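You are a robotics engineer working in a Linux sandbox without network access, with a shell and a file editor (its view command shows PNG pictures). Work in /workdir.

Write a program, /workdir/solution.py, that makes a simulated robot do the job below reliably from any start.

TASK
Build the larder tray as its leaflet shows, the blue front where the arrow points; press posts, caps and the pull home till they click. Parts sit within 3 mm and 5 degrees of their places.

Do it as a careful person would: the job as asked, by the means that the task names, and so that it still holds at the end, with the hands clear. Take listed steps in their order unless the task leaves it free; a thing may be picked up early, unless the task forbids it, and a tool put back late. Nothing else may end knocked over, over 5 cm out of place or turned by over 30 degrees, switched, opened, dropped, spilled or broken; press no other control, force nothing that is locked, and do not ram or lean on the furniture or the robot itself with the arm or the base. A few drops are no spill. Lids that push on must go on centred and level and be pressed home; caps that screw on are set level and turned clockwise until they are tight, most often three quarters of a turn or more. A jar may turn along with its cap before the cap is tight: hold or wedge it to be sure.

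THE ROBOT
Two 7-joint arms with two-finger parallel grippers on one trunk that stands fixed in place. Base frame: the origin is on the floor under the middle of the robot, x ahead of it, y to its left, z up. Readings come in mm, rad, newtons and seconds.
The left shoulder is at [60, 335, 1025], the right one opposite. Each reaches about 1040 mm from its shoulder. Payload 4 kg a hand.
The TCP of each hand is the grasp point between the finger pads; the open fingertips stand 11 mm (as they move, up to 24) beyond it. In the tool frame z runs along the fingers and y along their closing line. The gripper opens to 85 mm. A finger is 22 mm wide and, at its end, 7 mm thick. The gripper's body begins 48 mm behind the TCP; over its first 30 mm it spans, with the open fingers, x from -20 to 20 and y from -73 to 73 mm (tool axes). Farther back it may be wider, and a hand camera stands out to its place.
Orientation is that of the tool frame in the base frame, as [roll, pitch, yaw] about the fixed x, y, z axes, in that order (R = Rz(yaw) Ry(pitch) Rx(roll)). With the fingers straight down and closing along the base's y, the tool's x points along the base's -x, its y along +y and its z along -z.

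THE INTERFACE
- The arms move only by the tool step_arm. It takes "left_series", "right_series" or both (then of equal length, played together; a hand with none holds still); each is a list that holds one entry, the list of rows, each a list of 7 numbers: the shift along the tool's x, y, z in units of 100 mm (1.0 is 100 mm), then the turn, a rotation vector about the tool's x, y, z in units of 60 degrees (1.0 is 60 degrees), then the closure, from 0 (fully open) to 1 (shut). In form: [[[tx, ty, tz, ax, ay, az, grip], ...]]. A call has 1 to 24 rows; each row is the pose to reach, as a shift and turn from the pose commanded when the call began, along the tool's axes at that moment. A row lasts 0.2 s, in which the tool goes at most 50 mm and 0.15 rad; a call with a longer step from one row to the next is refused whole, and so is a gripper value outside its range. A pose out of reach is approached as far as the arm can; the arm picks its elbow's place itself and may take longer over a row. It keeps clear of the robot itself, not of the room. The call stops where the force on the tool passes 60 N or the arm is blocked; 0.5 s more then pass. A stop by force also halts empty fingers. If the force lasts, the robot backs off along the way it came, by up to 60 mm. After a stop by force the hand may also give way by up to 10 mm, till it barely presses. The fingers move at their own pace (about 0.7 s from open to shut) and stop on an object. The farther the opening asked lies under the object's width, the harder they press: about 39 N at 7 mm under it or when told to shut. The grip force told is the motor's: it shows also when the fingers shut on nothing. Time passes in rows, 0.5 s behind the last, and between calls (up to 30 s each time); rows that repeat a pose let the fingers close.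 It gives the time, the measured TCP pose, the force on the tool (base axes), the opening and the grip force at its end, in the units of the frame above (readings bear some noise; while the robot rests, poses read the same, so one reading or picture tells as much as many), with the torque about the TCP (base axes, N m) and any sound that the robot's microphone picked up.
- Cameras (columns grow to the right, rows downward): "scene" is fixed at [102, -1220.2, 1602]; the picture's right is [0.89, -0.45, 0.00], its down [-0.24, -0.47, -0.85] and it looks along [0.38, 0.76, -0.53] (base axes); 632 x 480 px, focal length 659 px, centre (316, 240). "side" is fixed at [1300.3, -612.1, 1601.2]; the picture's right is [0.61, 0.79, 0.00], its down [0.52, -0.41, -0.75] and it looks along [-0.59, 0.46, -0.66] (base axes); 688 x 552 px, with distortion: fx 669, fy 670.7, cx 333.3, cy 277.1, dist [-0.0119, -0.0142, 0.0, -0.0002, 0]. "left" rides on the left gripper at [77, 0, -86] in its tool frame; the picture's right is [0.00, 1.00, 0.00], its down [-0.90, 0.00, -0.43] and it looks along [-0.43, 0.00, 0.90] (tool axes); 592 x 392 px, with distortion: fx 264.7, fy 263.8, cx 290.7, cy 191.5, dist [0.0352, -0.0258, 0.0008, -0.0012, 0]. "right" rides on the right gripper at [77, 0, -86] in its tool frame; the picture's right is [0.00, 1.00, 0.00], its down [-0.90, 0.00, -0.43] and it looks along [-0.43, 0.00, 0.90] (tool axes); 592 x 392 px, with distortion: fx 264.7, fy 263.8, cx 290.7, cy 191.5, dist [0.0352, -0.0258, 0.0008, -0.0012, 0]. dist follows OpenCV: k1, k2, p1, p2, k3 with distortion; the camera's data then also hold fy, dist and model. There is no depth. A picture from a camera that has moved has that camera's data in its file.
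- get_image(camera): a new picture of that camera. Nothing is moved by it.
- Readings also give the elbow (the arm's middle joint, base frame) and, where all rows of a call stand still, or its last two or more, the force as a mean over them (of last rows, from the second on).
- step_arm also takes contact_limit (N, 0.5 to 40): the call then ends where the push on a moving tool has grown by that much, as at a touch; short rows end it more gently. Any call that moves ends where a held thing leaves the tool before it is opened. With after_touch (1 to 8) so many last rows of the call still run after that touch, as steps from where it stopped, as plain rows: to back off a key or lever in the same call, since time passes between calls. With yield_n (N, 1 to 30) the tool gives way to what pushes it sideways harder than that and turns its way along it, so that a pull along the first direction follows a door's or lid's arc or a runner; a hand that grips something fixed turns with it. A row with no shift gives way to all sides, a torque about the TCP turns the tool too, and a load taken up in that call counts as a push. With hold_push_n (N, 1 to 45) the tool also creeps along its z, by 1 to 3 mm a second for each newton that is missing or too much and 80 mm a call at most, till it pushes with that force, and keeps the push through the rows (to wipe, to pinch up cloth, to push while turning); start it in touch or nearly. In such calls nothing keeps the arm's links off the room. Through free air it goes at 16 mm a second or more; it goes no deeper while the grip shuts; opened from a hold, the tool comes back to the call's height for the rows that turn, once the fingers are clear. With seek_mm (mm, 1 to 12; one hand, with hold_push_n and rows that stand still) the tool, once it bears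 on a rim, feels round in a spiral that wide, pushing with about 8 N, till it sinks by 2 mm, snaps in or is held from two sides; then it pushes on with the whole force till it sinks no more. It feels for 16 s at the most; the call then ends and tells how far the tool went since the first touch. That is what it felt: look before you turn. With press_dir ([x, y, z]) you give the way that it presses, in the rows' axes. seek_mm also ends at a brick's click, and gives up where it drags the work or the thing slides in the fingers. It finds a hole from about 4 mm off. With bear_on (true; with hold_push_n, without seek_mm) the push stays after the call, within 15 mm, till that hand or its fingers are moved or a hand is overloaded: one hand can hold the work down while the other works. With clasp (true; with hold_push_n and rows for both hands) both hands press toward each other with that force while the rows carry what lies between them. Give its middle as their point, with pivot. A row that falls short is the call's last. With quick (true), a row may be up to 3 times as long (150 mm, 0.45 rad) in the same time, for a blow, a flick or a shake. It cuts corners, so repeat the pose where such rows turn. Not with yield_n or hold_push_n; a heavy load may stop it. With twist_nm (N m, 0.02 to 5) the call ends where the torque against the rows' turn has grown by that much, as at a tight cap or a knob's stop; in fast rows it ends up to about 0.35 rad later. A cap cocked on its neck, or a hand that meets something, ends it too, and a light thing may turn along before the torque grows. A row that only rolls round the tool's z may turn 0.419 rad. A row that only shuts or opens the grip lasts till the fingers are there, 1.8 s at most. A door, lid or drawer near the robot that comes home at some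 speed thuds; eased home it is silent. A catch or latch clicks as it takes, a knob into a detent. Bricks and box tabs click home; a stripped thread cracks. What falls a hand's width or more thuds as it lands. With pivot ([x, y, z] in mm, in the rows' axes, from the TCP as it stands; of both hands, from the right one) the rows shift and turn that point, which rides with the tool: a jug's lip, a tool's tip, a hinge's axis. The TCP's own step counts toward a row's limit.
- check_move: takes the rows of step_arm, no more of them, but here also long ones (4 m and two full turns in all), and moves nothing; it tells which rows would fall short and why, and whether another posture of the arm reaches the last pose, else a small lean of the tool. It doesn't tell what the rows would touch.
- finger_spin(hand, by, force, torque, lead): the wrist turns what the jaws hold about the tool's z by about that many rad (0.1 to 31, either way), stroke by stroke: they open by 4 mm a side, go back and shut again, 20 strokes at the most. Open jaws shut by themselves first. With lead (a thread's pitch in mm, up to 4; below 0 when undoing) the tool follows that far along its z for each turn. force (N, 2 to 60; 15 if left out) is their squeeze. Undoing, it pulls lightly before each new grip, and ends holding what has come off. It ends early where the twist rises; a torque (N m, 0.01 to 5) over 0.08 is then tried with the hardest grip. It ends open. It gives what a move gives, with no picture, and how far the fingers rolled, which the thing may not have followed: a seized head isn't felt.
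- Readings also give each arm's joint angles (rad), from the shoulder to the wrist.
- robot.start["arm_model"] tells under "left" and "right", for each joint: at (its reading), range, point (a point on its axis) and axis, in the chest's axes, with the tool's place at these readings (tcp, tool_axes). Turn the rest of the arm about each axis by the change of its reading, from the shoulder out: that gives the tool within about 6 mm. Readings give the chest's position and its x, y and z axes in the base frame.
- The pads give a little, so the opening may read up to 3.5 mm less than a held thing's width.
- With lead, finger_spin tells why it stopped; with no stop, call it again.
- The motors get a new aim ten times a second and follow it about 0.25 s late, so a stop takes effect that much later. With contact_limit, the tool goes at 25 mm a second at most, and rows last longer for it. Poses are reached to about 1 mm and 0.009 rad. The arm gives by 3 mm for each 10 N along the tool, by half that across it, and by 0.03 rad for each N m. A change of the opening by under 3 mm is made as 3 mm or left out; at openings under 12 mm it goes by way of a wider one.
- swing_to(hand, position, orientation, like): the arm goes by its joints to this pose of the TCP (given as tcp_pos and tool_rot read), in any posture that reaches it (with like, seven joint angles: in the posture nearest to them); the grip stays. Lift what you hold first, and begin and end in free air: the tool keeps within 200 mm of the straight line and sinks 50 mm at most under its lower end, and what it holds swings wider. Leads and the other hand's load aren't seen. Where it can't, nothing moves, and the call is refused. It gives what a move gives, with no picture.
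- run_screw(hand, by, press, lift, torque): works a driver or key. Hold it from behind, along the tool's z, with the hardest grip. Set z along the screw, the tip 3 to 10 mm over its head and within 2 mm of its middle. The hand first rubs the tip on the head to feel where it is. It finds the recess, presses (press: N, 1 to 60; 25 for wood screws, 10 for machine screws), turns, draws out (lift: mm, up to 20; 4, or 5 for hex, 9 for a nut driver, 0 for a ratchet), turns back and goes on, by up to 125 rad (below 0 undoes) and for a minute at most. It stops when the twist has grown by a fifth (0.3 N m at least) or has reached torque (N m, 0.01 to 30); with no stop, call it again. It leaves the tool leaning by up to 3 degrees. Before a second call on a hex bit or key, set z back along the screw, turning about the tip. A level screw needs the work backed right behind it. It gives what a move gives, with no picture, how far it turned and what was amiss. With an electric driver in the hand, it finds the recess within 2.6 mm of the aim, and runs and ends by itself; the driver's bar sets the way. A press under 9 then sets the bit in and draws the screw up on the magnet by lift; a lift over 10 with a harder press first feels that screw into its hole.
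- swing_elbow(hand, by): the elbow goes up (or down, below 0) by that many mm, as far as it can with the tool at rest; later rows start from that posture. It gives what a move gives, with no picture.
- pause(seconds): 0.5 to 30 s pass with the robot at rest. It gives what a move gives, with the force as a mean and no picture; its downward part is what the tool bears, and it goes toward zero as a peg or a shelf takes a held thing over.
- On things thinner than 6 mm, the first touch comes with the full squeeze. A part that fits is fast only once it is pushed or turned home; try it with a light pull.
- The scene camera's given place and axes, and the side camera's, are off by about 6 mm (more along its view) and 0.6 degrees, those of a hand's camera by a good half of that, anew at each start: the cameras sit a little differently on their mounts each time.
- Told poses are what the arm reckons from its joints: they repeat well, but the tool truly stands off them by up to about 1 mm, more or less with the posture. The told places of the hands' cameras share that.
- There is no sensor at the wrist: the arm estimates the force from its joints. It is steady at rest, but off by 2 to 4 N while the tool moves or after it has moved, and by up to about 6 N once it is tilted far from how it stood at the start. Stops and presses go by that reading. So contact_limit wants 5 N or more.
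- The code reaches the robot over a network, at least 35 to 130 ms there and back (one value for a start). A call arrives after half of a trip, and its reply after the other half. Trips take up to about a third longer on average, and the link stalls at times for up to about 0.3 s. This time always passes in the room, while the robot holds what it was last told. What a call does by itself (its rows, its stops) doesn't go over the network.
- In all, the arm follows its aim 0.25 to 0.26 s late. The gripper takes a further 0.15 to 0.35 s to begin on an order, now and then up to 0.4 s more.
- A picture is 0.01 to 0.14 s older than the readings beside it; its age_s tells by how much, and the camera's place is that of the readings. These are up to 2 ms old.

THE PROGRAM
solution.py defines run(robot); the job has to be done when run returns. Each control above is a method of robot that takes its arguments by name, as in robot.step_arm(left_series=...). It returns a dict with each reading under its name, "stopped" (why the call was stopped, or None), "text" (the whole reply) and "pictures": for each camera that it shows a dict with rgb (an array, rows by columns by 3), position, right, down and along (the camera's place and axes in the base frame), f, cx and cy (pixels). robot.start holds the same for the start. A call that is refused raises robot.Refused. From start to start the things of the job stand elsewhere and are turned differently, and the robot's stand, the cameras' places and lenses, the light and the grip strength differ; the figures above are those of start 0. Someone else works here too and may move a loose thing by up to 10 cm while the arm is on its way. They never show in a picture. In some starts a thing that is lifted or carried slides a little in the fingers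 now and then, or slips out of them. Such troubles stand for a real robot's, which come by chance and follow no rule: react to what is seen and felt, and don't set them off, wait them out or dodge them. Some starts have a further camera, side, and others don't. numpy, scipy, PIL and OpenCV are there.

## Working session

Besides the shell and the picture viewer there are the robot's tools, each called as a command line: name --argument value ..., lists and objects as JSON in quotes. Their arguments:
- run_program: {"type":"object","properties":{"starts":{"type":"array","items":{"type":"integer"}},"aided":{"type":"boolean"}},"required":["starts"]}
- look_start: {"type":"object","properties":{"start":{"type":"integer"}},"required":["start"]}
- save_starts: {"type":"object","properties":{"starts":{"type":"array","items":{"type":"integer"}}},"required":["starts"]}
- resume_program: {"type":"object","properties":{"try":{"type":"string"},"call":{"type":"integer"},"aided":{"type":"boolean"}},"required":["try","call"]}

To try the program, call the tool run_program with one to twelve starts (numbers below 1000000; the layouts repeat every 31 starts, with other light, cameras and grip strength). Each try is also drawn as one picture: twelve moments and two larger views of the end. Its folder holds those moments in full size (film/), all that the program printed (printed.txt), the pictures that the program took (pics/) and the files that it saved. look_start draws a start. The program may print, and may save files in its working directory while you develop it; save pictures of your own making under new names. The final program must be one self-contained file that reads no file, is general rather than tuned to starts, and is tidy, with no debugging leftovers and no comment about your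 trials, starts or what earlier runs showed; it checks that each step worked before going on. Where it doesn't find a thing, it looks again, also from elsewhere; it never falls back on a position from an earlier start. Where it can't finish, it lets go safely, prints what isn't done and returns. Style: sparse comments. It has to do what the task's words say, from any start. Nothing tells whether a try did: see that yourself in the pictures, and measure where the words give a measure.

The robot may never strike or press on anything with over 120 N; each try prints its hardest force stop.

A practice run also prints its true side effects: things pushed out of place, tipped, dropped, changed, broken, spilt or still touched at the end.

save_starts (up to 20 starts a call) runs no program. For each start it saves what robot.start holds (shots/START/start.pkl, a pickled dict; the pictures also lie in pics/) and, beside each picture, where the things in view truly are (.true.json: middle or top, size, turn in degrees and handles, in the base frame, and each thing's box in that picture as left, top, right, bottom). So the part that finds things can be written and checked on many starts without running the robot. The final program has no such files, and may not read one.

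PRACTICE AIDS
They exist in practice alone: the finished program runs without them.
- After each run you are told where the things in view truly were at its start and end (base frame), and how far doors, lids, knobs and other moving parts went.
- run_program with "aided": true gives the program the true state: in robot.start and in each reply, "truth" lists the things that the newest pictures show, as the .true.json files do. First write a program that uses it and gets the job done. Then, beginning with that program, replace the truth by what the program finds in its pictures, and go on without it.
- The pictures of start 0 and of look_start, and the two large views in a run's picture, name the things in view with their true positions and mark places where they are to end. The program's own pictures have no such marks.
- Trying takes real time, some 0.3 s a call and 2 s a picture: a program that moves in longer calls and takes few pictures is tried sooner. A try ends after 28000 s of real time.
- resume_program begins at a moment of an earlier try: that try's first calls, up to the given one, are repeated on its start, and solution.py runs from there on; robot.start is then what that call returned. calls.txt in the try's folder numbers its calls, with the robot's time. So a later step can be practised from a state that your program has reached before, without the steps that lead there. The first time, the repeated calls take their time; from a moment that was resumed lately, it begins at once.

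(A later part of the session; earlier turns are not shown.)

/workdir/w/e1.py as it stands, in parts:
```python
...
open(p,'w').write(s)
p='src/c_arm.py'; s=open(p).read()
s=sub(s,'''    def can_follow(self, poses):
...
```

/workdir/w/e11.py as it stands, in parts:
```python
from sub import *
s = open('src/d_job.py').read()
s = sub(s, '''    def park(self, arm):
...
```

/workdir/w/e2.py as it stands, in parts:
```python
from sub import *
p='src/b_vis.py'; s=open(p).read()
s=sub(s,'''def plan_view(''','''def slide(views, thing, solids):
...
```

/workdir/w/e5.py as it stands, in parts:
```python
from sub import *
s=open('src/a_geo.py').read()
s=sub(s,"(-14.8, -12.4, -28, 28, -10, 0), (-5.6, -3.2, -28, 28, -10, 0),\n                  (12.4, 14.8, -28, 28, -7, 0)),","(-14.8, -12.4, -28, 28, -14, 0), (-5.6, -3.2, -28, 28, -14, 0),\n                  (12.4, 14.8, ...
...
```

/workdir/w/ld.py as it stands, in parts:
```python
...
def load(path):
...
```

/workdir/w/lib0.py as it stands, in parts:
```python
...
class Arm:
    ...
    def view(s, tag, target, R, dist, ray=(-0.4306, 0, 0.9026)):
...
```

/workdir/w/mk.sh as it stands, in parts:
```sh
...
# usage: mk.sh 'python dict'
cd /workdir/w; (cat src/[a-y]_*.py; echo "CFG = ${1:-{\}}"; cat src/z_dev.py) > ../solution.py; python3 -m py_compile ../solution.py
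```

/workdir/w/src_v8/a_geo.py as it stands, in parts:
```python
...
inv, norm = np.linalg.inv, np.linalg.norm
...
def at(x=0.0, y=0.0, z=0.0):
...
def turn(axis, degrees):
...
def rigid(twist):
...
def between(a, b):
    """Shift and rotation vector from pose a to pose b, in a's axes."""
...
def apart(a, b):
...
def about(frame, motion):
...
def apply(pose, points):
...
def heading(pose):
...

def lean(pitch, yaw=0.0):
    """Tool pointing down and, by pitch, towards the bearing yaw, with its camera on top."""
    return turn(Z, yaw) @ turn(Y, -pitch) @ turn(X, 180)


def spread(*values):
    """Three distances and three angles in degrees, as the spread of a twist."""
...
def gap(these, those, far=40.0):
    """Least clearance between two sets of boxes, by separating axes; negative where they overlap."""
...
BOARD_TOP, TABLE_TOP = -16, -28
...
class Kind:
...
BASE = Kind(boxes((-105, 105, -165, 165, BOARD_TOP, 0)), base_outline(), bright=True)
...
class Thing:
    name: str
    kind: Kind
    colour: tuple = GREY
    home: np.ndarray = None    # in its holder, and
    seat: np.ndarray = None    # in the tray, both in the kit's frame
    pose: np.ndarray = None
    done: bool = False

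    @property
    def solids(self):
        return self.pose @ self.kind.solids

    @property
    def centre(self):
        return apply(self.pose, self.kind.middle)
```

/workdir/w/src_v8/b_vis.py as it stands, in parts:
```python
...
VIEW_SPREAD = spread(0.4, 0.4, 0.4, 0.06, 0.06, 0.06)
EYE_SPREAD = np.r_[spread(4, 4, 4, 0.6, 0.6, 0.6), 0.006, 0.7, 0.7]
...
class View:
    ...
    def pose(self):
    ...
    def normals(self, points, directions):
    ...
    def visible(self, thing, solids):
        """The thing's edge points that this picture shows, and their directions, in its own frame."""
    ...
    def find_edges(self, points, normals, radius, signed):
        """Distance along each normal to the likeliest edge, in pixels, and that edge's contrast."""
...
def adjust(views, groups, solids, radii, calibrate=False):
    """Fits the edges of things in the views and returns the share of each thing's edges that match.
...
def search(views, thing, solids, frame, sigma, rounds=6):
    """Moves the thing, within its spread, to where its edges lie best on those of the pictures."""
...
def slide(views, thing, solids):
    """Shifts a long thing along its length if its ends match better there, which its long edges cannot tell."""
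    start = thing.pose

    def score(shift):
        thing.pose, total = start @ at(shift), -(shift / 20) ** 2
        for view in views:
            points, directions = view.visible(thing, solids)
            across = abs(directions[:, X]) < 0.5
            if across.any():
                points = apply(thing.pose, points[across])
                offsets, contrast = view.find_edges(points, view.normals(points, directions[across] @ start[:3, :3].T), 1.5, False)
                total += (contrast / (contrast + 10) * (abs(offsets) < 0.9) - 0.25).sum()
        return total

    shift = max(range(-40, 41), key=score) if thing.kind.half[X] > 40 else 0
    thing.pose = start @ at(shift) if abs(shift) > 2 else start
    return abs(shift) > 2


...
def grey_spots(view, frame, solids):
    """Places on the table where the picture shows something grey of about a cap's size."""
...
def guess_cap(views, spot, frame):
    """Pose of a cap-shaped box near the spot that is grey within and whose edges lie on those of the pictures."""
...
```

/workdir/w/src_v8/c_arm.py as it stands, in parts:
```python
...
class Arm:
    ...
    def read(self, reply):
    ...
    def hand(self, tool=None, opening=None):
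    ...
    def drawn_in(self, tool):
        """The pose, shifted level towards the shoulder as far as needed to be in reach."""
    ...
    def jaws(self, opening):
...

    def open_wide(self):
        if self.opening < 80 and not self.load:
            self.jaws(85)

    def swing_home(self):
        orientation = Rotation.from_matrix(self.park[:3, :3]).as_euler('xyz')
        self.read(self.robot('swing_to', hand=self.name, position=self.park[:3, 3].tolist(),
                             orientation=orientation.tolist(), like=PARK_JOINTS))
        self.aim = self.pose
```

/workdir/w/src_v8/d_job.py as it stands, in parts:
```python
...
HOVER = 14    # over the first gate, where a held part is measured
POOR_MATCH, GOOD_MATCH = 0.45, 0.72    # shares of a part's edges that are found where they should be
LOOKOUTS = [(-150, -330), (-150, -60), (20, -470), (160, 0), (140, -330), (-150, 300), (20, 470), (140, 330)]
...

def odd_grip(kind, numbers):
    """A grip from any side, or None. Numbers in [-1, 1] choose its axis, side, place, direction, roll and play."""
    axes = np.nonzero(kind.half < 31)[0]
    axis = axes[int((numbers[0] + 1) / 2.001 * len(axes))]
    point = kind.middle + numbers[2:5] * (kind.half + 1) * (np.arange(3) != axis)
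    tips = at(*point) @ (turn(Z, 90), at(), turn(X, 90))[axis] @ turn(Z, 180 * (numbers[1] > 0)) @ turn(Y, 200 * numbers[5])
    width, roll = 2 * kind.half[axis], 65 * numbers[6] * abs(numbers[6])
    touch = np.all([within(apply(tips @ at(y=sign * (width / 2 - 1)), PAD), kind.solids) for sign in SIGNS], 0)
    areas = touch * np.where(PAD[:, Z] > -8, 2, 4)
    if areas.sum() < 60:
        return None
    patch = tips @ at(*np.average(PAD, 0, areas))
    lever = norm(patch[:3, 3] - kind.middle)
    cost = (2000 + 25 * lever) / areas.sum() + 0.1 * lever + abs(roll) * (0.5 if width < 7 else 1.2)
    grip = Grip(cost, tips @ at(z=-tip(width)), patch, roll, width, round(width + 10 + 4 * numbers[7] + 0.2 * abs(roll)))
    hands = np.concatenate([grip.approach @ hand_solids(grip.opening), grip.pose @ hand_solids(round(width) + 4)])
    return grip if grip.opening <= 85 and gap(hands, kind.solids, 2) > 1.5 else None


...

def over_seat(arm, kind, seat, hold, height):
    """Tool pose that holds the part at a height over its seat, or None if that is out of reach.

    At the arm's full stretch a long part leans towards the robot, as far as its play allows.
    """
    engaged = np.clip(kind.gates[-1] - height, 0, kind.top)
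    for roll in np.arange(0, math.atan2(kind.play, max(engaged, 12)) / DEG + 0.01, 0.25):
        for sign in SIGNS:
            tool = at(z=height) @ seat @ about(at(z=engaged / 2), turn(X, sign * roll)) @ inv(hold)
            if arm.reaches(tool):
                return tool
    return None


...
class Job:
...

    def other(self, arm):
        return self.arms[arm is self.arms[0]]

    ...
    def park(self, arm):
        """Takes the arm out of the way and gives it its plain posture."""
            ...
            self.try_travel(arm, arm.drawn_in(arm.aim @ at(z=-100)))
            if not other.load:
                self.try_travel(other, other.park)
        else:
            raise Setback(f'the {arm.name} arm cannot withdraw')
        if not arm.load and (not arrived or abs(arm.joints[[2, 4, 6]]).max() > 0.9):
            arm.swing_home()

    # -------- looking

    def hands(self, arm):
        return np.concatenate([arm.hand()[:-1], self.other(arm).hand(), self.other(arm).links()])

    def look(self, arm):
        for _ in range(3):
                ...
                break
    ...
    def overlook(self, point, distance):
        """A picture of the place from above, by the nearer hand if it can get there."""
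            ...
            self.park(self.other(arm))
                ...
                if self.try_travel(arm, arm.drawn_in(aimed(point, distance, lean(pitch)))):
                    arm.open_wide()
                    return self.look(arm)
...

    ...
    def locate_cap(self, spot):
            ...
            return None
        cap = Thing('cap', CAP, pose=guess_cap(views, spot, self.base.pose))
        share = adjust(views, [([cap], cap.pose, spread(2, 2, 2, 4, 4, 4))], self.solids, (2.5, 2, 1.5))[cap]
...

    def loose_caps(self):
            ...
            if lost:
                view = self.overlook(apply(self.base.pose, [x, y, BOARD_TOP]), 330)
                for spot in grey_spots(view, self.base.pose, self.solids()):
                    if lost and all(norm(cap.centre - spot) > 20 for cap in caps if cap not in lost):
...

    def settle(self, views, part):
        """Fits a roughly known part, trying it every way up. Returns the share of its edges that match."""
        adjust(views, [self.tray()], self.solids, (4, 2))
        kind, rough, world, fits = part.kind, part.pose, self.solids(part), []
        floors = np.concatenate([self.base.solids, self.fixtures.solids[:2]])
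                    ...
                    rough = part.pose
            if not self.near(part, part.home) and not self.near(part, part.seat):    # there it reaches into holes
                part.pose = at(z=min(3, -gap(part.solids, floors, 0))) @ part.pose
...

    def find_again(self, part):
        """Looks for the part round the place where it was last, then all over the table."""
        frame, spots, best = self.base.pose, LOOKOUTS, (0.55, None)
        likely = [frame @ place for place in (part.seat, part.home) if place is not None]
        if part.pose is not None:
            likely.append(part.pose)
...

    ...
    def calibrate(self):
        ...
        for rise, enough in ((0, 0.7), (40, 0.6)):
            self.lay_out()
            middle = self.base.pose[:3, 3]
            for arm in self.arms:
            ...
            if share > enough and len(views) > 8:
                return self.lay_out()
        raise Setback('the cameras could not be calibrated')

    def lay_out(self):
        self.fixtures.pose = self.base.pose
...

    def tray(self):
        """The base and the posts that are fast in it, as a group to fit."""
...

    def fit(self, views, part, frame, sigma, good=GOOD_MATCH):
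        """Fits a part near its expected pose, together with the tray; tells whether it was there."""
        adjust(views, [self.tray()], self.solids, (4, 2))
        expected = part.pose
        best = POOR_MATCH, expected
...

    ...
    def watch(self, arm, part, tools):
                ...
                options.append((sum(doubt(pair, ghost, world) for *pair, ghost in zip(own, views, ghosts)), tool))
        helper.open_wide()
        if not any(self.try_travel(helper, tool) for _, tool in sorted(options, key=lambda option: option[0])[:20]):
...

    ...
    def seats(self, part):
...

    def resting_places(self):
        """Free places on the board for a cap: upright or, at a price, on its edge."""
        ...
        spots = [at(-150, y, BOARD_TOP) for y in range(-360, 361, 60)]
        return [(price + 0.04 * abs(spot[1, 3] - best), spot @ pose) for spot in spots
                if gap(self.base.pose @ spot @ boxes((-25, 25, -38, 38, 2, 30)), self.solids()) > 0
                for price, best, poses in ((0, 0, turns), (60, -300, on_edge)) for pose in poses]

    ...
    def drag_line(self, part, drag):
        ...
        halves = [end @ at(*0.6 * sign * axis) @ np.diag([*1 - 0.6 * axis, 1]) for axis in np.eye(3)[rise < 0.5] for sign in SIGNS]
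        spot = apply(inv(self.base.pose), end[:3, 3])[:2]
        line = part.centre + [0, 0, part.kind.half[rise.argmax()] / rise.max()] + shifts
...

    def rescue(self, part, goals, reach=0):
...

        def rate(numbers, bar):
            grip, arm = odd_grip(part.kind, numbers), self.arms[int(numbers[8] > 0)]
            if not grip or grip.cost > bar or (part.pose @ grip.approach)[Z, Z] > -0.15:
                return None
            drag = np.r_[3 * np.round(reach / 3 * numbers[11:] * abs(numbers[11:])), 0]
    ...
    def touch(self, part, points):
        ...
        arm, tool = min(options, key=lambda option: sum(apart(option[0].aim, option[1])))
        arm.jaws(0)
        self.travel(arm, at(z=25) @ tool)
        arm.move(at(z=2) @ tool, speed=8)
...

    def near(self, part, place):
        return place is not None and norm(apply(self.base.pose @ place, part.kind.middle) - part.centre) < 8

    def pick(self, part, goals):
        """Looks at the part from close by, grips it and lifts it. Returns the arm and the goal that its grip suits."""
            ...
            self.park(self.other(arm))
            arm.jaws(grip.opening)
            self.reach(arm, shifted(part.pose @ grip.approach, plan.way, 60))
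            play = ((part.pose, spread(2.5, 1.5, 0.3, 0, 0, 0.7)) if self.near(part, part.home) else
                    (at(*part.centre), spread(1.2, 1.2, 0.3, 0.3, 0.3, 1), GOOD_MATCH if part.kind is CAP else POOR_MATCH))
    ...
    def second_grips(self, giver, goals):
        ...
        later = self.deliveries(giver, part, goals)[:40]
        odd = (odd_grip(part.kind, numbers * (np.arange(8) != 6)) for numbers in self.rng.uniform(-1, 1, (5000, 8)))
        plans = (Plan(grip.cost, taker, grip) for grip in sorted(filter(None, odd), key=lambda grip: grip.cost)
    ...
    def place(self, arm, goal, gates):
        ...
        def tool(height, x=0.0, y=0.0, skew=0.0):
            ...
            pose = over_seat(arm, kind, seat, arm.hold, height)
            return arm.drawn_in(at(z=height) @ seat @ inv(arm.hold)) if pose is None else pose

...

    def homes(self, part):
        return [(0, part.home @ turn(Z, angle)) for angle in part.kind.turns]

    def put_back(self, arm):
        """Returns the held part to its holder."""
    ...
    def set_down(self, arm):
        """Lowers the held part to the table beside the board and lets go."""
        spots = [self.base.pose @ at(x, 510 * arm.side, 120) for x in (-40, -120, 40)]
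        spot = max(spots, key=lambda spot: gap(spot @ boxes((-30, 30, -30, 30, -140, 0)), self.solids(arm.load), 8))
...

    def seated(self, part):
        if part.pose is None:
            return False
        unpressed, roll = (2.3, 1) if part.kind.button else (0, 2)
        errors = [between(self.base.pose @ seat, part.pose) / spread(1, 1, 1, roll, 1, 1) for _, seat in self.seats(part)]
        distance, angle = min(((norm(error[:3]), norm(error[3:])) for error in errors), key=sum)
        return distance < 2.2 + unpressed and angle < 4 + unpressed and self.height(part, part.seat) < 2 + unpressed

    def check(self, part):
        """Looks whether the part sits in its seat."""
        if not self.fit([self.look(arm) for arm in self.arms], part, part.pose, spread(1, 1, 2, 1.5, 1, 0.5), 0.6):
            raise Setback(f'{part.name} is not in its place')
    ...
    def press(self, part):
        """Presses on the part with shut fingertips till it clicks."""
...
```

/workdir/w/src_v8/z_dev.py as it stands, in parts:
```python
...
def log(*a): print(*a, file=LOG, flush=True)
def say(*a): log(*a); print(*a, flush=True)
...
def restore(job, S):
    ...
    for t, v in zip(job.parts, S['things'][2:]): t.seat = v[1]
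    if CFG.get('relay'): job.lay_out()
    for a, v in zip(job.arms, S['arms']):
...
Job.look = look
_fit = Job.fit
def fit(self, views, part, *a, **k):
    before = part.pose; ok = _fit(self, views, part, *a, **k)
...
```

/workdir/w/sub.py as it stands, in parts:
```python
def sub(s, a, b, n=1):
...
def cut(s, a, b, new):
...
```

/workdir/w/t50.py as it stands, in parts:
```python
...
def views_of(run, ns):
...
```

View /workdir/w/o.jpg

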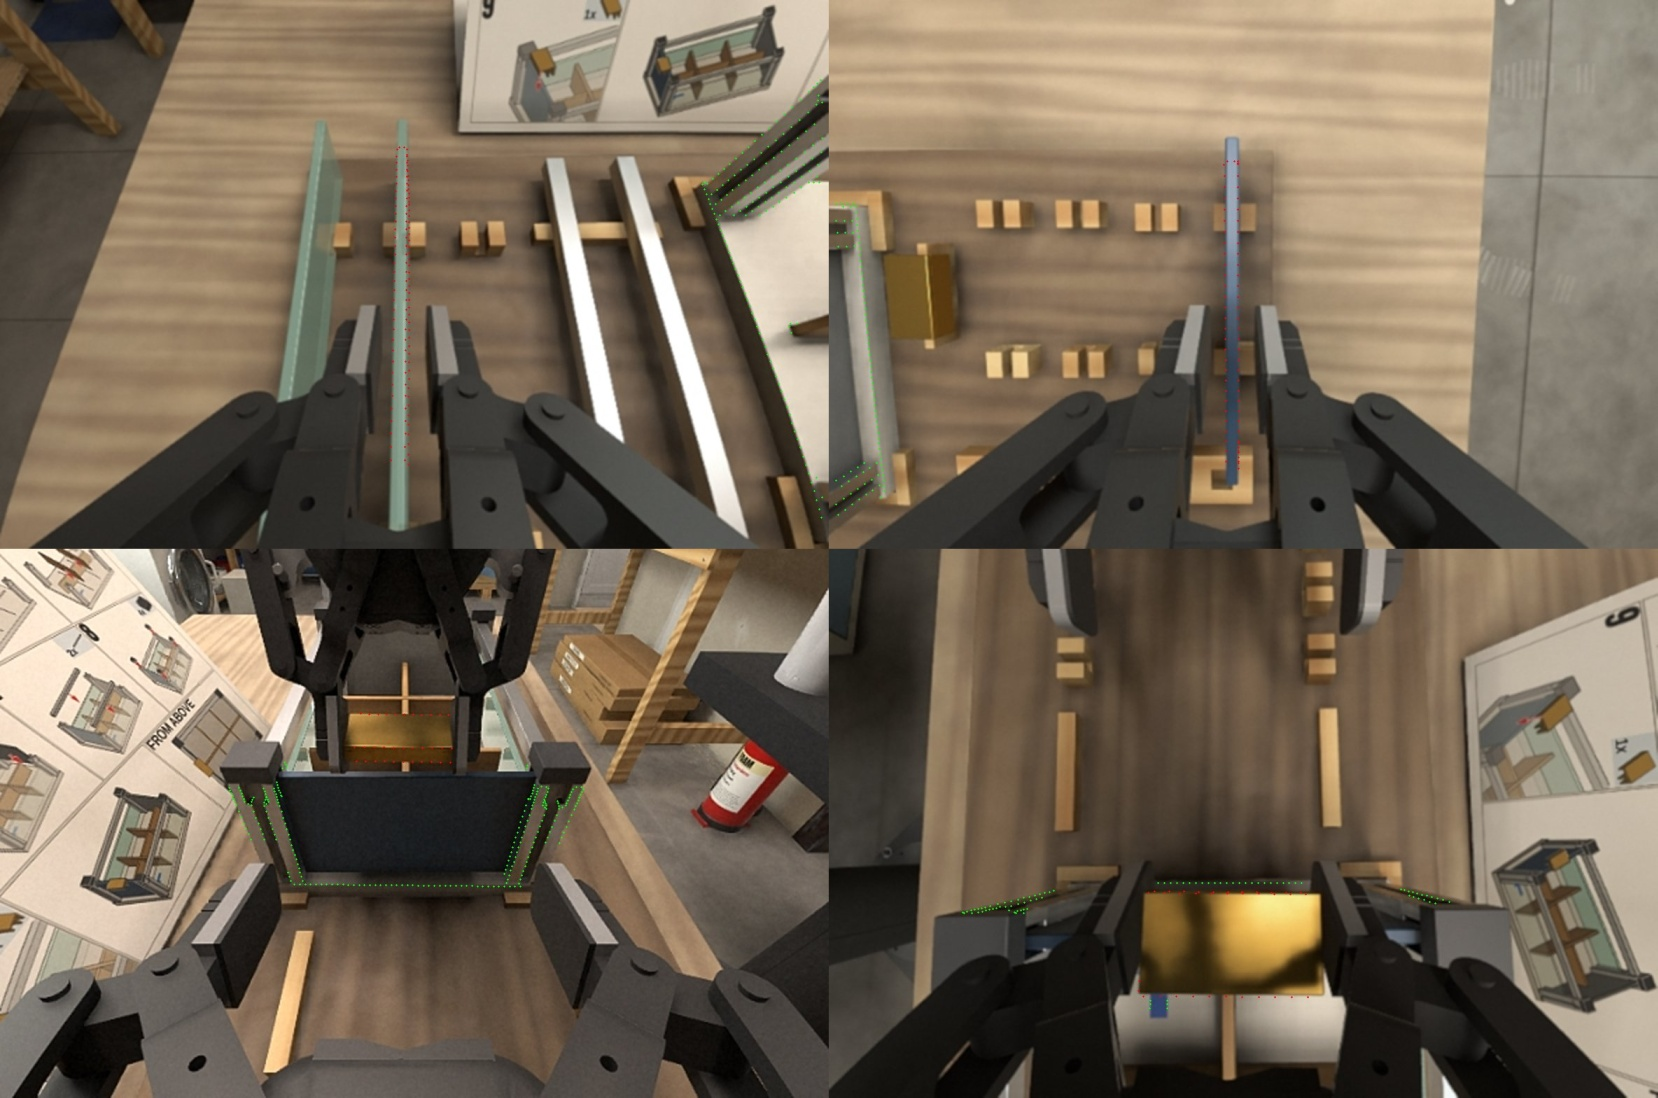

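```bash
cd /workdir/runs; for d in 02[5-9]* 03*; do [ -f $d/p0007.pkl ] && echo $d $(grep -m1 "array" $d/log.txt | cut -c1-130); done; grep -h -A2 "^== " 03[5-7]*/log.txt | grep "fit\[" | grep -v "cap " | sed -E 's/.*t=[0-9]+ //; s/seat.*//; s/true.*//' | awk '{gsub(/moved\[ */,"moved "); print}' | awk '{for(i=1;i<=NF;i++) if($i=="moved"){x=$(i+1);y=$(i+2);z=$(i+3); if (x*x>6||y*y>6||z*z>2) print}}' | head -40
```

```text
027_start1003 [715.39 69.81 767.6 ] 0.004997271492860264 [array([-3.25, -1.98, 2.93]), array([3.39, 1.08, 3.5 ])]
027_start1007 [714.92 19.58 767.31] -0.051840443995499946 [array([ 3.32, 0.14, -3.03]), array([ 4.28, -0.84, -1.67])]
027_start1013 [ 715.51 -129.75 767.71] 0.01883733183455699 [array([ 1.19, -3.36, -2.65]), array([-2.22, -1.17, -1.79])]
031_start2 [715.43 -30.22 767.72] 0.030349270227449595 [array([2.2 , 1.08, 7.69]), array([ 0.92, -4.8 , 1.79])]
032_start1 [715.03 -80.09 767.45] 0.07299137143633497 [array([ 2.17, -0.52, 2.45]), array([ 0.15, -4.42, 1.99])]
034_start0 [714.87 -30.22 768.23] -0.02092770514880645 [array([-1.12, 1.86, 3.29]), array([-0.69, -0.73, -3.9 ])]
035_start2001 [714.7 -80.32 768.03] -0.03901793353307543 [array([-0.27, -0.39, 1.45]), array([0.05, 0.45, 2.14])]
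035_start2002 [715.34 70.13 767.83] 0.009646262179496426 [array([-1.73, 1.07, 2.06]), array([-3. , 4.09, -5.45])]
035_start2003 [714.49 19.81 767.41] 0.032391598349060025 [array([-0.37, 0.78, -1.85]), array([-0.3 , 0.27, 6.76])]
036_start2003 [714.51 19.79 767.79] -0.02247959930726336 [array([-0.36, 0.73, -1.99]), array([-0.54, 0.16, 6.68])]
036_start2004 [715.22 -80.97 767.2 ] -0.05077838885874699 [array([3.41, 1.01, 1.22]), array([-1.07, 1.32, -3.23])]
037_start2007 [715.13 20.08 767.67] -0.02835311740679123 [array([-0.73, 1.91, 2.46]), array([ 1.11, -2.67, -2.33])]
037_start2008 [715.43 -30.81 767.9 ] -0.08581580574307883 [array([ 0.28, 0.62, -0.14]), array([-3.72, -3.54, -0.35])]
037_start2009 [715.07 70.23 767.76] 0.03108416939688611 [array([-4.14, -2.87, 2.15]), array([4.33, 0.66, 1.24])]
front panel q=0.67/0.85 moved 0.19  0.35 -2.3  -0.    0.   -0.06]  
post 1 q=0.81/0.93 moved -0.15  1.77 -1.83  0.    0.    0.89]  
post 2 q=0.77/0.94 moved 0.1  -0.62 -1.8   0.05 -0.1   0.03]  
side pane 1 q=0.88/0.96 moved 1.04 -0.03 -9.15  0.53 -1.87  0.24]  
side pane 2 q=0.91/0.00 moved 1.33  4.63 -0.08  0.    0.    0.04]  
post 2 q=0.76/0.97 moved 0.08  0.05 -1.72 -0.    0.    0.52]  
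post 2 q=0.73/0.00 moved 2.64  0.77 -0.78  1.7  -0.55  0.8 ]  
post 2 q=0.41/0.00 moved -1.58 -6.33 30.83  0.27 -0.26  0.01]  
post 1 q=0.72/0.91 moved 0.18  0.08 -2.86  0.    0.   -0.31]  
post 2 q=0.78/0.97 moved 0.38 -0.41 -2.86  0.    0.    0.04]  
post 2 q=0.82/0.00 moved 0.07  0.83 -1.92  0.   -0.   -0.13]  
front panel q=0.66/0.92 moved 0.31 -0.18 -1.96  0.    0.   -0.27]  
pull q=0.90/0.83 moved -0.45 -1.18 -2.19  0.    0.    0.22]  
side pane 1 q=0.74/0.89 moved -19.51   1.43  -0.91   0.     0.     0.05]  
front panel q=0.70/0.78 moved -11.1   -0.65  -2.2    0.     0.     0.2 ]  
pull q=0.90/0.50 moved 1.01 -1.3  -4.2  -0.    0.   -0.13]  
back panel q=0.84/0.93 moved 0.66 -0.34 -4.1  -0.    0.   -0.18]  
post 4 q=0.77/0.88 moved -0.58 -0.19 -1.59 -0.    0.   -0.62]  
side pane 1 q=0.91/0.18 moved -0.1   0.54 -1.74  0.15  1.19  0.03]  
side pane 1 q=0.87/0.31 moved 0.99 -0.01  1.76 -0.26  0.49  0.12]  
side pane 1 q=0.86/0.50 moved 2.53  0.01  1.08 -0.06 -0.36  0.03]  
```

```bash
cd /workdir/w; cat > t51.py <<'EOF'
exec(open('/workdir/w/t50.py').read().split("if __name__")[0])
def cal_views(run):
    ns = sorted(int(f[-8:-4]) for f in glob.glob(run + '/p00[0-4]?.pkl'))
    ns = [n for n in ns if not any(a[0].any() for a in pickle.load(open(f'{run}/p{n:04d}.pkl', 'rb'))['state']['arms'])]
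    job, vs = views_of(run, ns); return job, vs, ns
def per_view(job, vs):
    out = []
    for v in vs:
        p, d = v.visible(job.base, job.solids(job.base)); P = apply(job.base.pose, p)
        o, c = v.find_edges(P, v.normals(P, d @ job.base.pose[:3, :3].T), 2, True)
        out.append(f'{v.arm.name[0]}{len(p)}:{((abs(o) < .7) & (c > 3)).mean():.2f}/{np.std(o[(abs(o)<.7)]):.2f}')
    return ' '.join(out)
if __name__ == '__main__':
  for a in sys.argv[1:]:
    run = glob.glob(f'/workdir/runs/*{a}')[-1]; job, vs, ns = cal_views(run)
    for k in range(3):
        q = adjust(vs, [([job.base], job.base.pose, spread(9, 9, 9, 0, 0, 1))], job.solids, (12, 9, 7, 5, 3, 2, 1.5) if not k else (3, 2, 1.5), calibrate=True)[job.base]
        print(a, f'{q:.2f}', job.base.pose[:3, 3], f'{heading(job.base.pose):.2f}')
    print('  ', per_view(job, vs))
    for arm in job.arms: print('  ', arm.eye / EYE_SPREAD)
    print('  ', np.array([v.error / VIEW_SPREAD for v in vs]).round(1).tolist())
EOF
OMP_NUM_THREADS=1 python3 t51.py 2006 2004 2009
```

```text
2006 0.99 [715.83 -78.76 766.23] 0.11
2006 0.99 [715.83 -78.76 766.25] 0.11
2006 0.99 [715.83 -78.76 766.25] 0.11
   l736:1.00/0.20 l627:1.00/0.20 l607:0.98/0.14 l517:1.00/0.09 l665:1.00/0.21 r638:1.00/0.16 r490:1.00/0.12 r614:0.98/0.13
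   [-0.01  1.4  -0.82 -0.23 -0.11 -0.31  0.12 -0.7  -0.52]
   [ 0.61 -0.08 -0.42 -0.06 -0.3   0.    1.36 -0.32 -0.2 ]
   [[0.1, -0.2, -0.2, -0.2, 0.3, -0.0], [-0.9, 0.2, -0.1, 0.6, -0.1, 0.2], [1.0, -0.7, -0.9, -0.1, 0.8, 0.6], [-0.0, 0.7, 1.0, -0.1, 0.0, 0.2], [-0.2, 0.2, 0.2, -0.3, -1.0, -1.0], [1.4, -0.0, 0.6, -0.2, 1.0, 1.0], [-1.2, 1.0, -0.2, -0.1, -1.2, -1.3], [-0.2, -1.0, -0.4, 0.4, 0.2, 0.3]]
2004 0.99 [715.22 -80.97 767.2 ] -0.05
2004 0.99 [715.22 -80.97 767.19] -0.05
2004 0.99 [715.22 -80.97 767.19] -0.05
   l736:1.00/0.20 l641:1.00/0.18 l610:0.95/0.19 l515:0.99/0.15 l674:0.99/0.19 r641:1.00/0.20 r500:1.00/0.10 r613:0.99/0.10 r678:1.00/0.17
   [ 0.85  0.25  0.31 -0.23  0.01  0.11  0.37 -0.61 -0.93]
   [-0.27  0.33 -0.8   0.18  0.28 -0.51  0.1  -0.44 -0.3 ]
   [[-0.0, -0.8, 0.3, 0.3, 0.3, 0.3], [0.1, 0.5, -0.2, 0.2, 0.3, 0.3], [0.1, 0.5, 0.2, 0.1, 0.3, -0.6], [-0.4, 0.1, -0.3, -0.5, -0.6, -0.3], [0.2, -0.3, -0.0, -0.2, -0.3, 0.3], [-0.2, 0.4, -0.3, -0.1, -0.1, 0.1], [-0.1, -0.8, 0.3, 0.5, -0.1, -0.4], [0.2, 0.1, -0.0, -0.1, 0.4, -0.2], [0.1, 0.4, -0.1, -0.2, -0.1, 0.4]]
2009 1.00 [715.07  70.23 767.76] 0.03
2009 1.00 [715.07  70.23 767.75] 0.03
2009 1.00 [715.07  70.23 767.75] 0.03
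   l736:1.00/0.16 l660:1.00/0.17 l616:0.99/0.12 l534:1.00/0.09 l692:1.00/0.19 r650:1.00/0.19 r467:1.00/0.09 r615:0.99/0.11 r690:1.00/0.17
   [-1.04 -0.72  0.54  0.   -0.41 -0.03  0.19 -0.65 -1.13]
   [ 1.08  0.16  0.31  0.36  0.19  0.29  0.35 -0.45 -0.24]
   [[-0.2, 0.3, 0.0, 0.4, -0.6, 0.1], [-0.3, 0.3, 0.1, -0.2, 0.0, 0.1], [-0.1, -0.6, -0.3, 0.2, -0.1, -0.3], [0.3, 0.5, 0.9, -0.7, 0.1, -0.2], [0.3, -0.7, -0.6, 0.2, 0.5, 0.3], [-0.1, 0.3, -0.2, -0.1, -0.3, -0.3], [0.5, 0.5, 0.3, -0.6, 0.3, 0.5], [-0.3, -1.0, -0.5, 0.5, -0.0, 0.2], [0.0, 0.3, 0.5, 0.2, 0.1, -0.5]]
```

```bash
cd /workdir/w; cat > t52.py <<'EOF'
exec(open('/workdir/w/t50.py').read().split("if __name__")[0])
import re as R_
cases = []
for run in sorted(glob.glob('/workdir/runs/03[4-7]_*')):
    if '035_start2003' in run or '2007' in run or '2009' in run: continue
    L = open(run + '/log.txt').read().split('\n')
    for i, l in enumerate(L):
        if l.startswith('== ') and not l.startswith(('== cap', '== set', '== hand')):
            f = next((m for m in (R_.match(r'  fit\[(\d+)\]', x) for x in L[i + 1:i + 4]) if m), None)
            if f: cases.append((run, int(f[1]), l[3:].split(' call')[0]))
print(len(cases))
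variants = {'old': (spread(2.5,1.5,.3,0,0,.7), .72), 'a': (spread(1,1.5,.3,0,0,.7), .72), 'b': (spread(1,1.5,.3,0,0,.7), .6), 'c': (spread(1,1.5,.7,0,0,.7), .6)}
res = {k: [] for k in variants}
for run, n, name in cases:
    for k, (sg, good) in variants.items():
        job, vs = views_of(run, [n]); part = next(p for p in job.parts if p.name == name)
        if not job.near(part, part.home): break
        before = part.pose; ok = job.fit(vs, part, part.pose, sg, good)
        res[k].append((*(between(before, part.pose) / U)[[0, 1, 2, 5]], ok))
for k, r in res.items():
    r = np.array(r); print(k, len(r), 'rms', np.sqrt((r[:, :4] ** 2).mean(0)), 'max', abs(r[:, :4]).max(0), 'fail', (r[:, 4] == 0).sum(), 'dy vs old', np.sort(abs(r[:, 1] - np.array(res['old'])[:, 1]))[-4:])
EOF
OMP_NUM_THREADS=1 python3 t52.py
```

```text
102
old 92 rms [2.45 0.76 0.95 0.17] max [19.51  4.63  4.2   0.89] fail 0 dy vs old [0. 0. 0. 0.]
a 92 rms [1.87 0.75 0.97 0.15] max [17.1   4.64  4.13  0.53] fail 0 dy vs old [0.14 0.15 0.31 0.41]
b 92 rms [0.56 0.74 0.45 0.15] max [1.62 4.64 2.29 0.53] fail 0 dy vs old [0.31 0.41 0.43 0.46]
c 92 rms [0.56 0.75 1.09 0.15] max [1.95 4.64 7.78 0.64] fail 0 dy vs old [0.19 0.35 0.37 0.38]
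```

```bash
cd /workdir/w; cat > e12.py <<'EOF'
from sub import *
s = open('src/a_geo.py').read()
s = sub(s, '''    @property
    def centre(self):
        return apply(self.pose, self.kind.middle)
''', '''    @property
    def centre(self):
        return apply(self.pose, self.kind.middle)

    def near(self, frame, place):
        return place is not None and norm(apply(frame @ place, self.kind.middle) - self.centre) < 8


def assembly(parts):
    """The base plate with these parts in their seats, as one piece."""
    pieces = [(BASE, at()), *((part.kind, part.seat) for part in parts)]
    edges = [(apply(seat, kind.edges[0]), kind.edges[1] @ seat[:3, :3].T) for kind, seat in pieces]
    return Kind(np.concatenate([seat @ kind.solids for kind, seat in pieces]), tuple(map(np.concatenate, zip(*edges))))
''')
s = sub(s, '''def lean(pitch, yaw=0.0):''', '''def levelled(pose, height):
    return at(*pose[:2, 3], height) @ turn(Z, heading(pose))


def lean(pitch, yaw=0.0):''')
open('src/a_geo.py', 'w').write(s)

s = open('src/b_vis.py').read()
s = sub(s, '''        thing.pose, total = start @ at(shift), -(shift / 20) ** 2
''', '''        thing.pose = start @ at(shift)
        total = 3 * min(0, gap(thing.solids, solids, 0) + 2) - (shift / 20) ** 2
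''')
open('src/b_vis.py', 'w').write(s)

s = open('src/d_job.py').read()
s = sub(s, '''def over_seat(arm''', '''def raised(seat, height):
    return seat @ at(z=height) if seat[Z, Z] > 0.9 else at(z=height) @ seat


def over_seat(arm''')
s = sub(s, "tool = at(z=height) @ seat @ about(", "tool = raised(seat, height) @ about(")
s = sub(s, "arm.drawn_in(at(z=height) @ seat @ inv(arm.hold))", "arm.drawn_in(raised(seat, height) @ inv(arm.hold))")
s = sub(s, '''    def other(self, arm):''', '''    @property
    def board(self):
        return self.fixtures.pose

    def other(self, arm):''')
s = sub(s, '''    # -------- looking
''', '''    def set_jaws(self, arm, opening):
        """Opens or shuts an empty hand, away from where it is if something stands in the fingers' way."""
        sweep = np.concatenate([arm.hand(opening=width) for width in np.linspace(arm.opening, opening, 7)])
        if gap(sweep, self.solids()) < 3:
            self.park(arm)
        arm.jaws(opening)

    def open_wide(self, arm):
        if arm.opening < 80 and not arm.load:
            self.set_jaws(arm, 85)

    # -------- looking
''')
s = s.replace('arm.open_wide()', 'self.open_wide(arm)').replace('helper.open_wide()', 'self.open_wide(helper)')
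s = sub(s, "            arm.jaws(grip.opening)\n            self.reach", "            self.set_jaws(arm, grip.opening)\n            self.reach")
s = sub(s, "        arm.jaws(0)\n        self.travel", "        self.set_jaws(arm, 0)\n        self.travel")
s = sub(s, "guess_cap(views, spot, self.base.pose)", "guess_cap(views, spot, self.board)")
s = sub(s, "self.overlook(apply(self.base.pose, [x, y, BOARD_TOP]), 330)", "self.overlook(apply(self.board, [x, y, BOARD_TOP]), 330)")
s = sub(s, "grey_spots(view, self.base.pose,", "grey_spots(view, self.board,")
s = sub(s, '''        adjust(views, [self.tray()], self.solids, (4, 2))
        kind, rough''', '''        self.fit_tray(views)
        kind, rough''')
s = sub(s, "if not self.near(part, part.home) and not self.near(part, part.seat):", "if not part.near(self.board, part.home) and not part.near(self.base.pose, part.seat):")
s = sub(s, "    # there it reaches into holes", "")
s = sub(s, '''        frame, spots, best = self.base.pose, LOOKOUTS, (0.55, None)
        likely = [frame @ place for place in (part.seat, part.home) if place is not None]
''', '''        frame, spots, best = self.board, LOOKOUTS, (0.55, None)
        likely = [self.base.pose @ part.seat] + ([] if part.home is None else [frame @ part.home])
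''')
s = sub(s, "            self.lay_out()\n            middle", "            self.lay_out(self.base.pose[Z, 3])\n            middle")
s = sub(s, "return self.lay_out()", "return self.lay_out(self.base.pose[Z, 3])")
s = cut(s, '    def lay_out(self):', '    def tray(self):', '''    def lay_out(self, height):
        """Takes the board to lie under the base plate, and the parts that are not in work to be in their places."""
        self.fixtures.pose = levelled(self.base.pose, height)
        for part in self.parts:
            if part.done:
                part.pose = self.base.pose @ part.seat
            elif part.home is not None and part is not self.handled:
                part.pose = self.board @ part.home

''')
s = sub(s, '''    def fit(self, views, part, frame, sigma, good=GOOD_MATCH):
        """Fits a part near its expected pose, together with the tray; tells whether it was there."""
        adjust(views, [self.tray()], self.solids, (4, 2))
''', '''    def fit_tray(self, views):
        """Fits the tray. If it matches badly, it may have been pushed or tipped onto its frame: searches for it then."""
        if adjust(views, [self.tray()], self.solids, (4, 2))[self.base] > 0.6:
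            return
        done, height, fits = [part for part in self.parts if part.done], self.board[Z, 3], []
        tray, others = Thing('tray', assembly(done), pose=self.base.pose), self.solids(self.base, self.fixtures, *done)
        if sum(len(view.visible(tray, others)[0]) for view in views) < 400:
            return
        for start, sigma, handicap in ((self.base.pose, spread(0.5, 0.5, 0, 0, 0, 0.1), 0),
                                       (levelled(self.base.pose, height), spread(10, 10, 0, 0, 0, 1.5), 0.15),
                                       (self.base.pose, spread(10, 10, 4, 2, 2.5, 1.5), 0.2)):
            tray.pose = start
            search(views, tray, others, start, sigma, 18)
            share = adjust(views, [([tray], start, sigma)], lambda _: others, (2.5, 1.5))[tray]
            fits.append((share - handicap, handicap and share > 0.7, tray.pose))
        _, moved, pose = max(fits, key=lambda fit: fit[0])
        if moved:
            self.base.pose = pose
            self.lay_out(height)
        adjust(views, [self.tray()], self.solids, (4, 2))

    def fit(self, views, part, frame, sigma, good=GOOD_MATCH):
        """Fits a part near its expected pose, together with the tray; tells whether it was there."""
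        self.fit_tray(views)
''')
s = sub(s, '''    def resting_places(self):''', '''    def homes(self, part):
        return [(0, inv(self.base.pose) @ self.board @ part.home @ turn(Z, angle)) for angle in part.kind.turns]

    def resting_places(self):''')
s = sub(s, '''    def homes(self, part):
        return [(0, part.home @ turn(Z, angle)) for angle in part.kind.turns]

''', '')
s = sub(s, '''        return [(price + 0.04 * abs(spot[1, 3] - best), spot @ pose) for spot in spots
                if gap(self.base.pose @ spot @''', '''        return [(price + 0.04 * abs(spot[1, 3] - best), inv(self.base.pose) @ self.board @ spot @ pose) for spot in spots
                if gap(self.board @ spot @''')
s = sub(s, "spot = apply(inv(self.base.pose), end[:3, 3])[:2]", "spot = apply(inv(self.board), end[:3, 3])[:2]")
s = sub(s, "spots = [self.base.pose @ at(x, 510", "spots = [self.board @ at(x, 510")
s = cut(s, "    def near(self, part, place):", "    def pick(self", "")
s = sub(s, "spread(2.5, 1.5, 0.3, 0, 0, 0.7)) if self.near(part, part.home) else", "spread(1, 1.5, 0.3, 0, 0, 0.7), FAIR_MATCH) if part.near(self.board, part.home) else")
s = sub(s, "self.near(part, part.home)", "part.near(self.board, part.home)")
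s = sub(s, "POOR_MATCH, GOOD_MATCH = 0.45, 0.72", "POOR_MATCH, FAIR_MATCH, GOOD_MATCH = 0.45, 0.6, 0.72")
s = sub(s, "spread(1, 1, 2, 1.5, 1, 0.5), 0.6)", "spread(1, 1, 2, 1.5, 1, 0.5), FAIR_MATCH)")
s = sub(s, "(4, 2))[self.base] > 0.6:\n            return\n", "(4, 2))[self.base] > FAIR_MATCH:\n            return\n")
s = sub(s, "handicap and share > 0.7,", "handicap and share > GOOD_MATCH,")
s = sub(s, '''
        def rate(numbers, bar):
            grip, arm = odd_grip(part.kind, numbers), self.arms[int(numbers[8] > 0)]
''', '''        slotted = part.kind.top > 40 and part.pose[Z, Z] > 0.98    # then it cannot follow a rolled hand

        def rate(numbers, bar):
            grip, arm = odd_grip(part.kind, numbers, not slotted), self.arms[int(numbers[8] > 0)]
''')
s = sub(s, "def odd_grip(kind, numbers):", "def odd_grip(kind, numbers, may_roll):")
s = sub(s, "65 * numbers[6] * abs(numbers[6])", "65 * numbers[6] * abs(numbers[6]) * may_roll")
s = sub(s, "odd_grip(part.kind, numbers * (np.arange(8) != 6))", "odd_grip(part.kind, numbers, False)")
s = cut(s, "    def seated(self, part):", "    def check(self, part):", '''    def seated(self, part):
        """Whether the part is down in its seat, but for the last press. Grooves leave it no other place so near."""
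        if part.pose is None:
            return False
        distance, angle = min((apart(self.base.pose @ seat, part.pose) for _, seat in self.seats(part)), key=sum)
        limits = (4.5, 6.3, 4.3) if part.kind.button else (9, 10, 3)
        return np.less((distance, angle, self.height(part, part.seat)), limits).all()

''')
open('src/d_job.py', 'w').write(s)

s = open('src/c_arm.py').read()
s = cut(s, "    def open_wide(self):", "    def swing_home", "")
open('src/c_arm.py', 'w').write(s)

s = open('src/z_dev.py').read()
s = sub(s, "job.lay_out()", "job.lay_out(job.board[Z, 3])")
s = sub(s, "_fit = Job.fit\n", '''_lay = Job.lay_out
def lay_out(self, height):
    if self.handled: say(f'  tray moved[{SPY.n}]', between(self.board, self.base.pose) / spread(1, 1, 1, 1, 1, 1))
    _lay(self, height)
Job.lay_out = lay_out
_fit = Job.fit
''')
open('src/z_dev.py', 'w').write(s)
EOF
python3 e12.py && ./mk.sh '{}' && grep -n "open_wide\|self.near" src/*.py | cut -c1-140
cat > t53.py <<'EOF'
exec(open('/workdir/w/t50.py').read().split("if __name__")[0])
import re as R_
rng = np.random.default_rng(1)
for a in sys.argv[2:]:
    run = glob.glob(f'/workdir/runs/*{a}')[-1]; ns = sorted(int(f[-8:-4]) for f in glob.glob(run + '/p????.pkl'))
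    fits = sorted({int(m[1]) for m in R_.finditer(r'fit\[(\d+)\]', open(run + '/log.txt').read())})
    out = []
    for n in fits[::int(sys.argv[1][1:])]:
        job, vs = views_of(run, [m for m in (n - 1, n) if m in ns]); B = job.base.pose; moved = []
        job.handled = job.arms[0].load or job.arms[1].load
        if sys.argv[1][0] == 's':
            job.base.pose = B @ rigid(rng.normal(size=6) * spread(7, 7, 0, 0, 0, 1)); job.lay_out(job.board[2, 3])
        lay = job.lay_out; job.lay_out = lambda h: (moved.append(1), lay(h))
        job.fit_tray(vs); e = between(B, job.base.pose) / U
        if sys.argv[1][0] == 's': out.append(f'{n}{"ab"[len(vs) - 1]}:{norm(e[:3]) + 2.6 * norm(e[3:]):.0f}')
        elif moved: out.append(f'{n}:{e.round(1)}')
    print(a, len(fits), ' '.join(out))
EOF
export OMP_NUM_THREADS=1; python3 t53.py n1 2006 2008 2004 > o1.txt & python3 t53.py s3 2006 2008 > o2.txt; wait; cat o1.txt o2.txt
```

```text
src/d_job.py:234:    def open_wide(self, arm):
src/d_job.py:258:                    self.open_wide(arm)
src/d_job.py:285:                self.open_wide(arm)
src/d_job.py:487:        self.open_wide(helper)
2006 96 325:[-0.1  0.   1.7  0.1 -0.1  0. ]
2008 92 
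2004 95 
2006 96 130a:7 157b:8 195b:4 227b:1 253a:24 275b:0 317b:12 330b:8 356b:0 369b:0 390b:2 403b:0 418a:12 440b:0 460a:9 481b:0 499a:3 520b:0 535a:15 556b:0 570b:0 593b:9 617a:5 640b:2 668b:2 691b:2 723b:0 746a:3 768b:3 799b:2 814b:0 850b:3
2008 92 92a:20 114b:7 145b:0 171a:9 193b:0 227b:1 256a:14 279b:1 305b:1 318b:0 332a:6 353b:0 367b:0 396b:5 411a:7 432b:1 458b:1 470b:1 493b:3 505b:0 528b:2 546a:1 569b:0 592b:0 618a:2 643b:0 672b:0 697a:7 715b:0 741a:0 765b:0
```

```bash
cd /workdir/w; cat > t54.py <<'EOF'
exec(open('/workdir/w/t50.py').read().split("if __name__")[0])
import re as R_
_a = adjust; T = []
def adjust(views, groups, *a, **k):
    r = _a(views, groups, *a, **k); t = groups[0][0][0]; e = between(B, t.pose) / U
    T.append(f'{t.name[0]}{r[t]:.2f}@{norm(e[:3]) + 2.6 * norm(e[3:]):.0f}'); return r
rng = np.random.default_rng(1); tot = bad = 0
for a in sys.argv[1:]:
    run = glob.glob(f'/workdir/runs/*{a}')[-1]; ns = sorted(int(f[-8:-4]) for f in glob.glob(run + '/p????.pkl'))
    fits = sorted({int(m[1]) for m in R_.finditer(r'fit\[(\d+)\]', open(run + '/log.txt').read())})
    for n in [n for n in fits if n - 1 in ns][::2]:
        job, vs = views_of(run, [n - 1, n]); B = job.base.pose; T.clear()
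        job.handled = job.arms[0].load or job.arms[1].load
        d = rng.normal(size=6) * spread(7, 7, 0, 0, 0, 1); job.base.pose = B @ rigid(d); job.lay_out(job.board[2, 3])
        job.fit_tray(vs); e = between(B, job.base.pose) / U; err = norm(e[:3]) + 2.6 * norm(e[3:]); tot += 1
        if err > 2.5: bad += 1; print(a, n, (d / U)[[0, 1, 5]].round(1), *T, e.round(1))
print(bad, tot)
EOF
export OMP_NUM_THREADS=1; python3 t54.py 2006 > o1.txt & python3 t54.py 2008 > o2.txt; wait; cat o1.txt o2.txt
```

```text
2006 147 [2.4 5.8 0.4] b0.53@6 [ 0.4  5.9 -0.  -0.  -0.   0.1]
2006 157 [-3.8  4.1  0.5] b0.18@8 [-3.5  5.1 -0.  -0.  -0.   0.9]
2006 195 [-5.2 -1.1 -0.3] b0.47@4 [-3.1 -0.2 -0.  -0.  -0.  -0.3]
2006 320 [-0.5 -6.6 -0.5] b0.40@7 t0.33@8 t0.57@0 t0.58@1 b0.39@7 [ 0.3 -6.   0.   0.  -0.  -0.2]
2006 330 [ 4.2  6.2 -0.5] b0.10@9 t0.35@10 t0.55@1 t0.68@2 b0.11@7 [ 3.2  6.1 -0.   0.  -0.  -0.1]
2006 387 [ 1.6  5.3 -0.3] b0.30@6 t0.80@2 t0.81@2 t0.82@2 b0.32@6 [ 1.5  5.4  0.  -0.   0.  -0.2]
2006 403 [-0.8 -3.1 -1.2] b0.33@5 t0.76@0 t0.78@0 t0.80@1 b0.43@3 [ 0.2 -1.8 -0.  -0.  -0.  -0.5]
2006 430 [6.2 4.8 0.5] b0.06@9 t0.43@8 t0.62@2 t0.62@3 b0.04@9 [ 6.5  5.2 -0.  -0.   0.   0.3]
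2006 490 [12.3 -0.8  0.9] b0.12@15 t0.38@17 t0.71@3 t0.73@4 b0.13@16 [12.6 -1.2 -0.   0.   0.   1.1]
2006 553 [-8.8  4.1  0.5] b0.12@11 t0.55@9 t0.85@3 t0.86@4 b0.94@3 [-1.   2.9 -0.   0.   0.   0. ]
2006 660 [-4.4  1.6  0.2] b0.26@5 t0.42@7 t0.61@3 t0.86@3 b0.89@3 [ 2.1 -0.4  1.2 -0.1 -0.1 -0.3]
2006 804 [-4.7 -0.2 -0.3] b0.63@5 [-3.7 -0.4 -0.  -0.  -0.  -0.6]
2006 850 [-3.1 -1.4  0.8] b0.36@6 t0.46@5 t0.83@3 t0.84@3 b0.46@3 [ 1.4  0.6 -0.   0.   0.   0.7]
13 38
2008 104 [2.4 5.8 0.4] b0.49@6 [ 0.4  5.  -0.  -0.  -0.   0.2]
2008 114 [-3.8  4.1  0.5] b0.21@7 [-3.8  4.4 -0.  -0.  -0.   0.5]
2008 321 [ 1.6  5.3 -0.3] b0.45@5 t0.78@1 t0.81@0 t0.81@1 b0.39@6 [ 0.3  4.8  0.  -0.   0.   0.3]
2008 353 [-0.8 -3.1 -1.2] b0.25@5 t0.85@1 t0.85@0 t0.84@1 b0.29@4 [ 0.3 -2.5  0.   0.   0.  -0.6]
2008 496 [-2.8  1.9 -1. ] b0.70@5 [-2.4  0.9 -0.  -0.   0.  -0.8]
5 37
```

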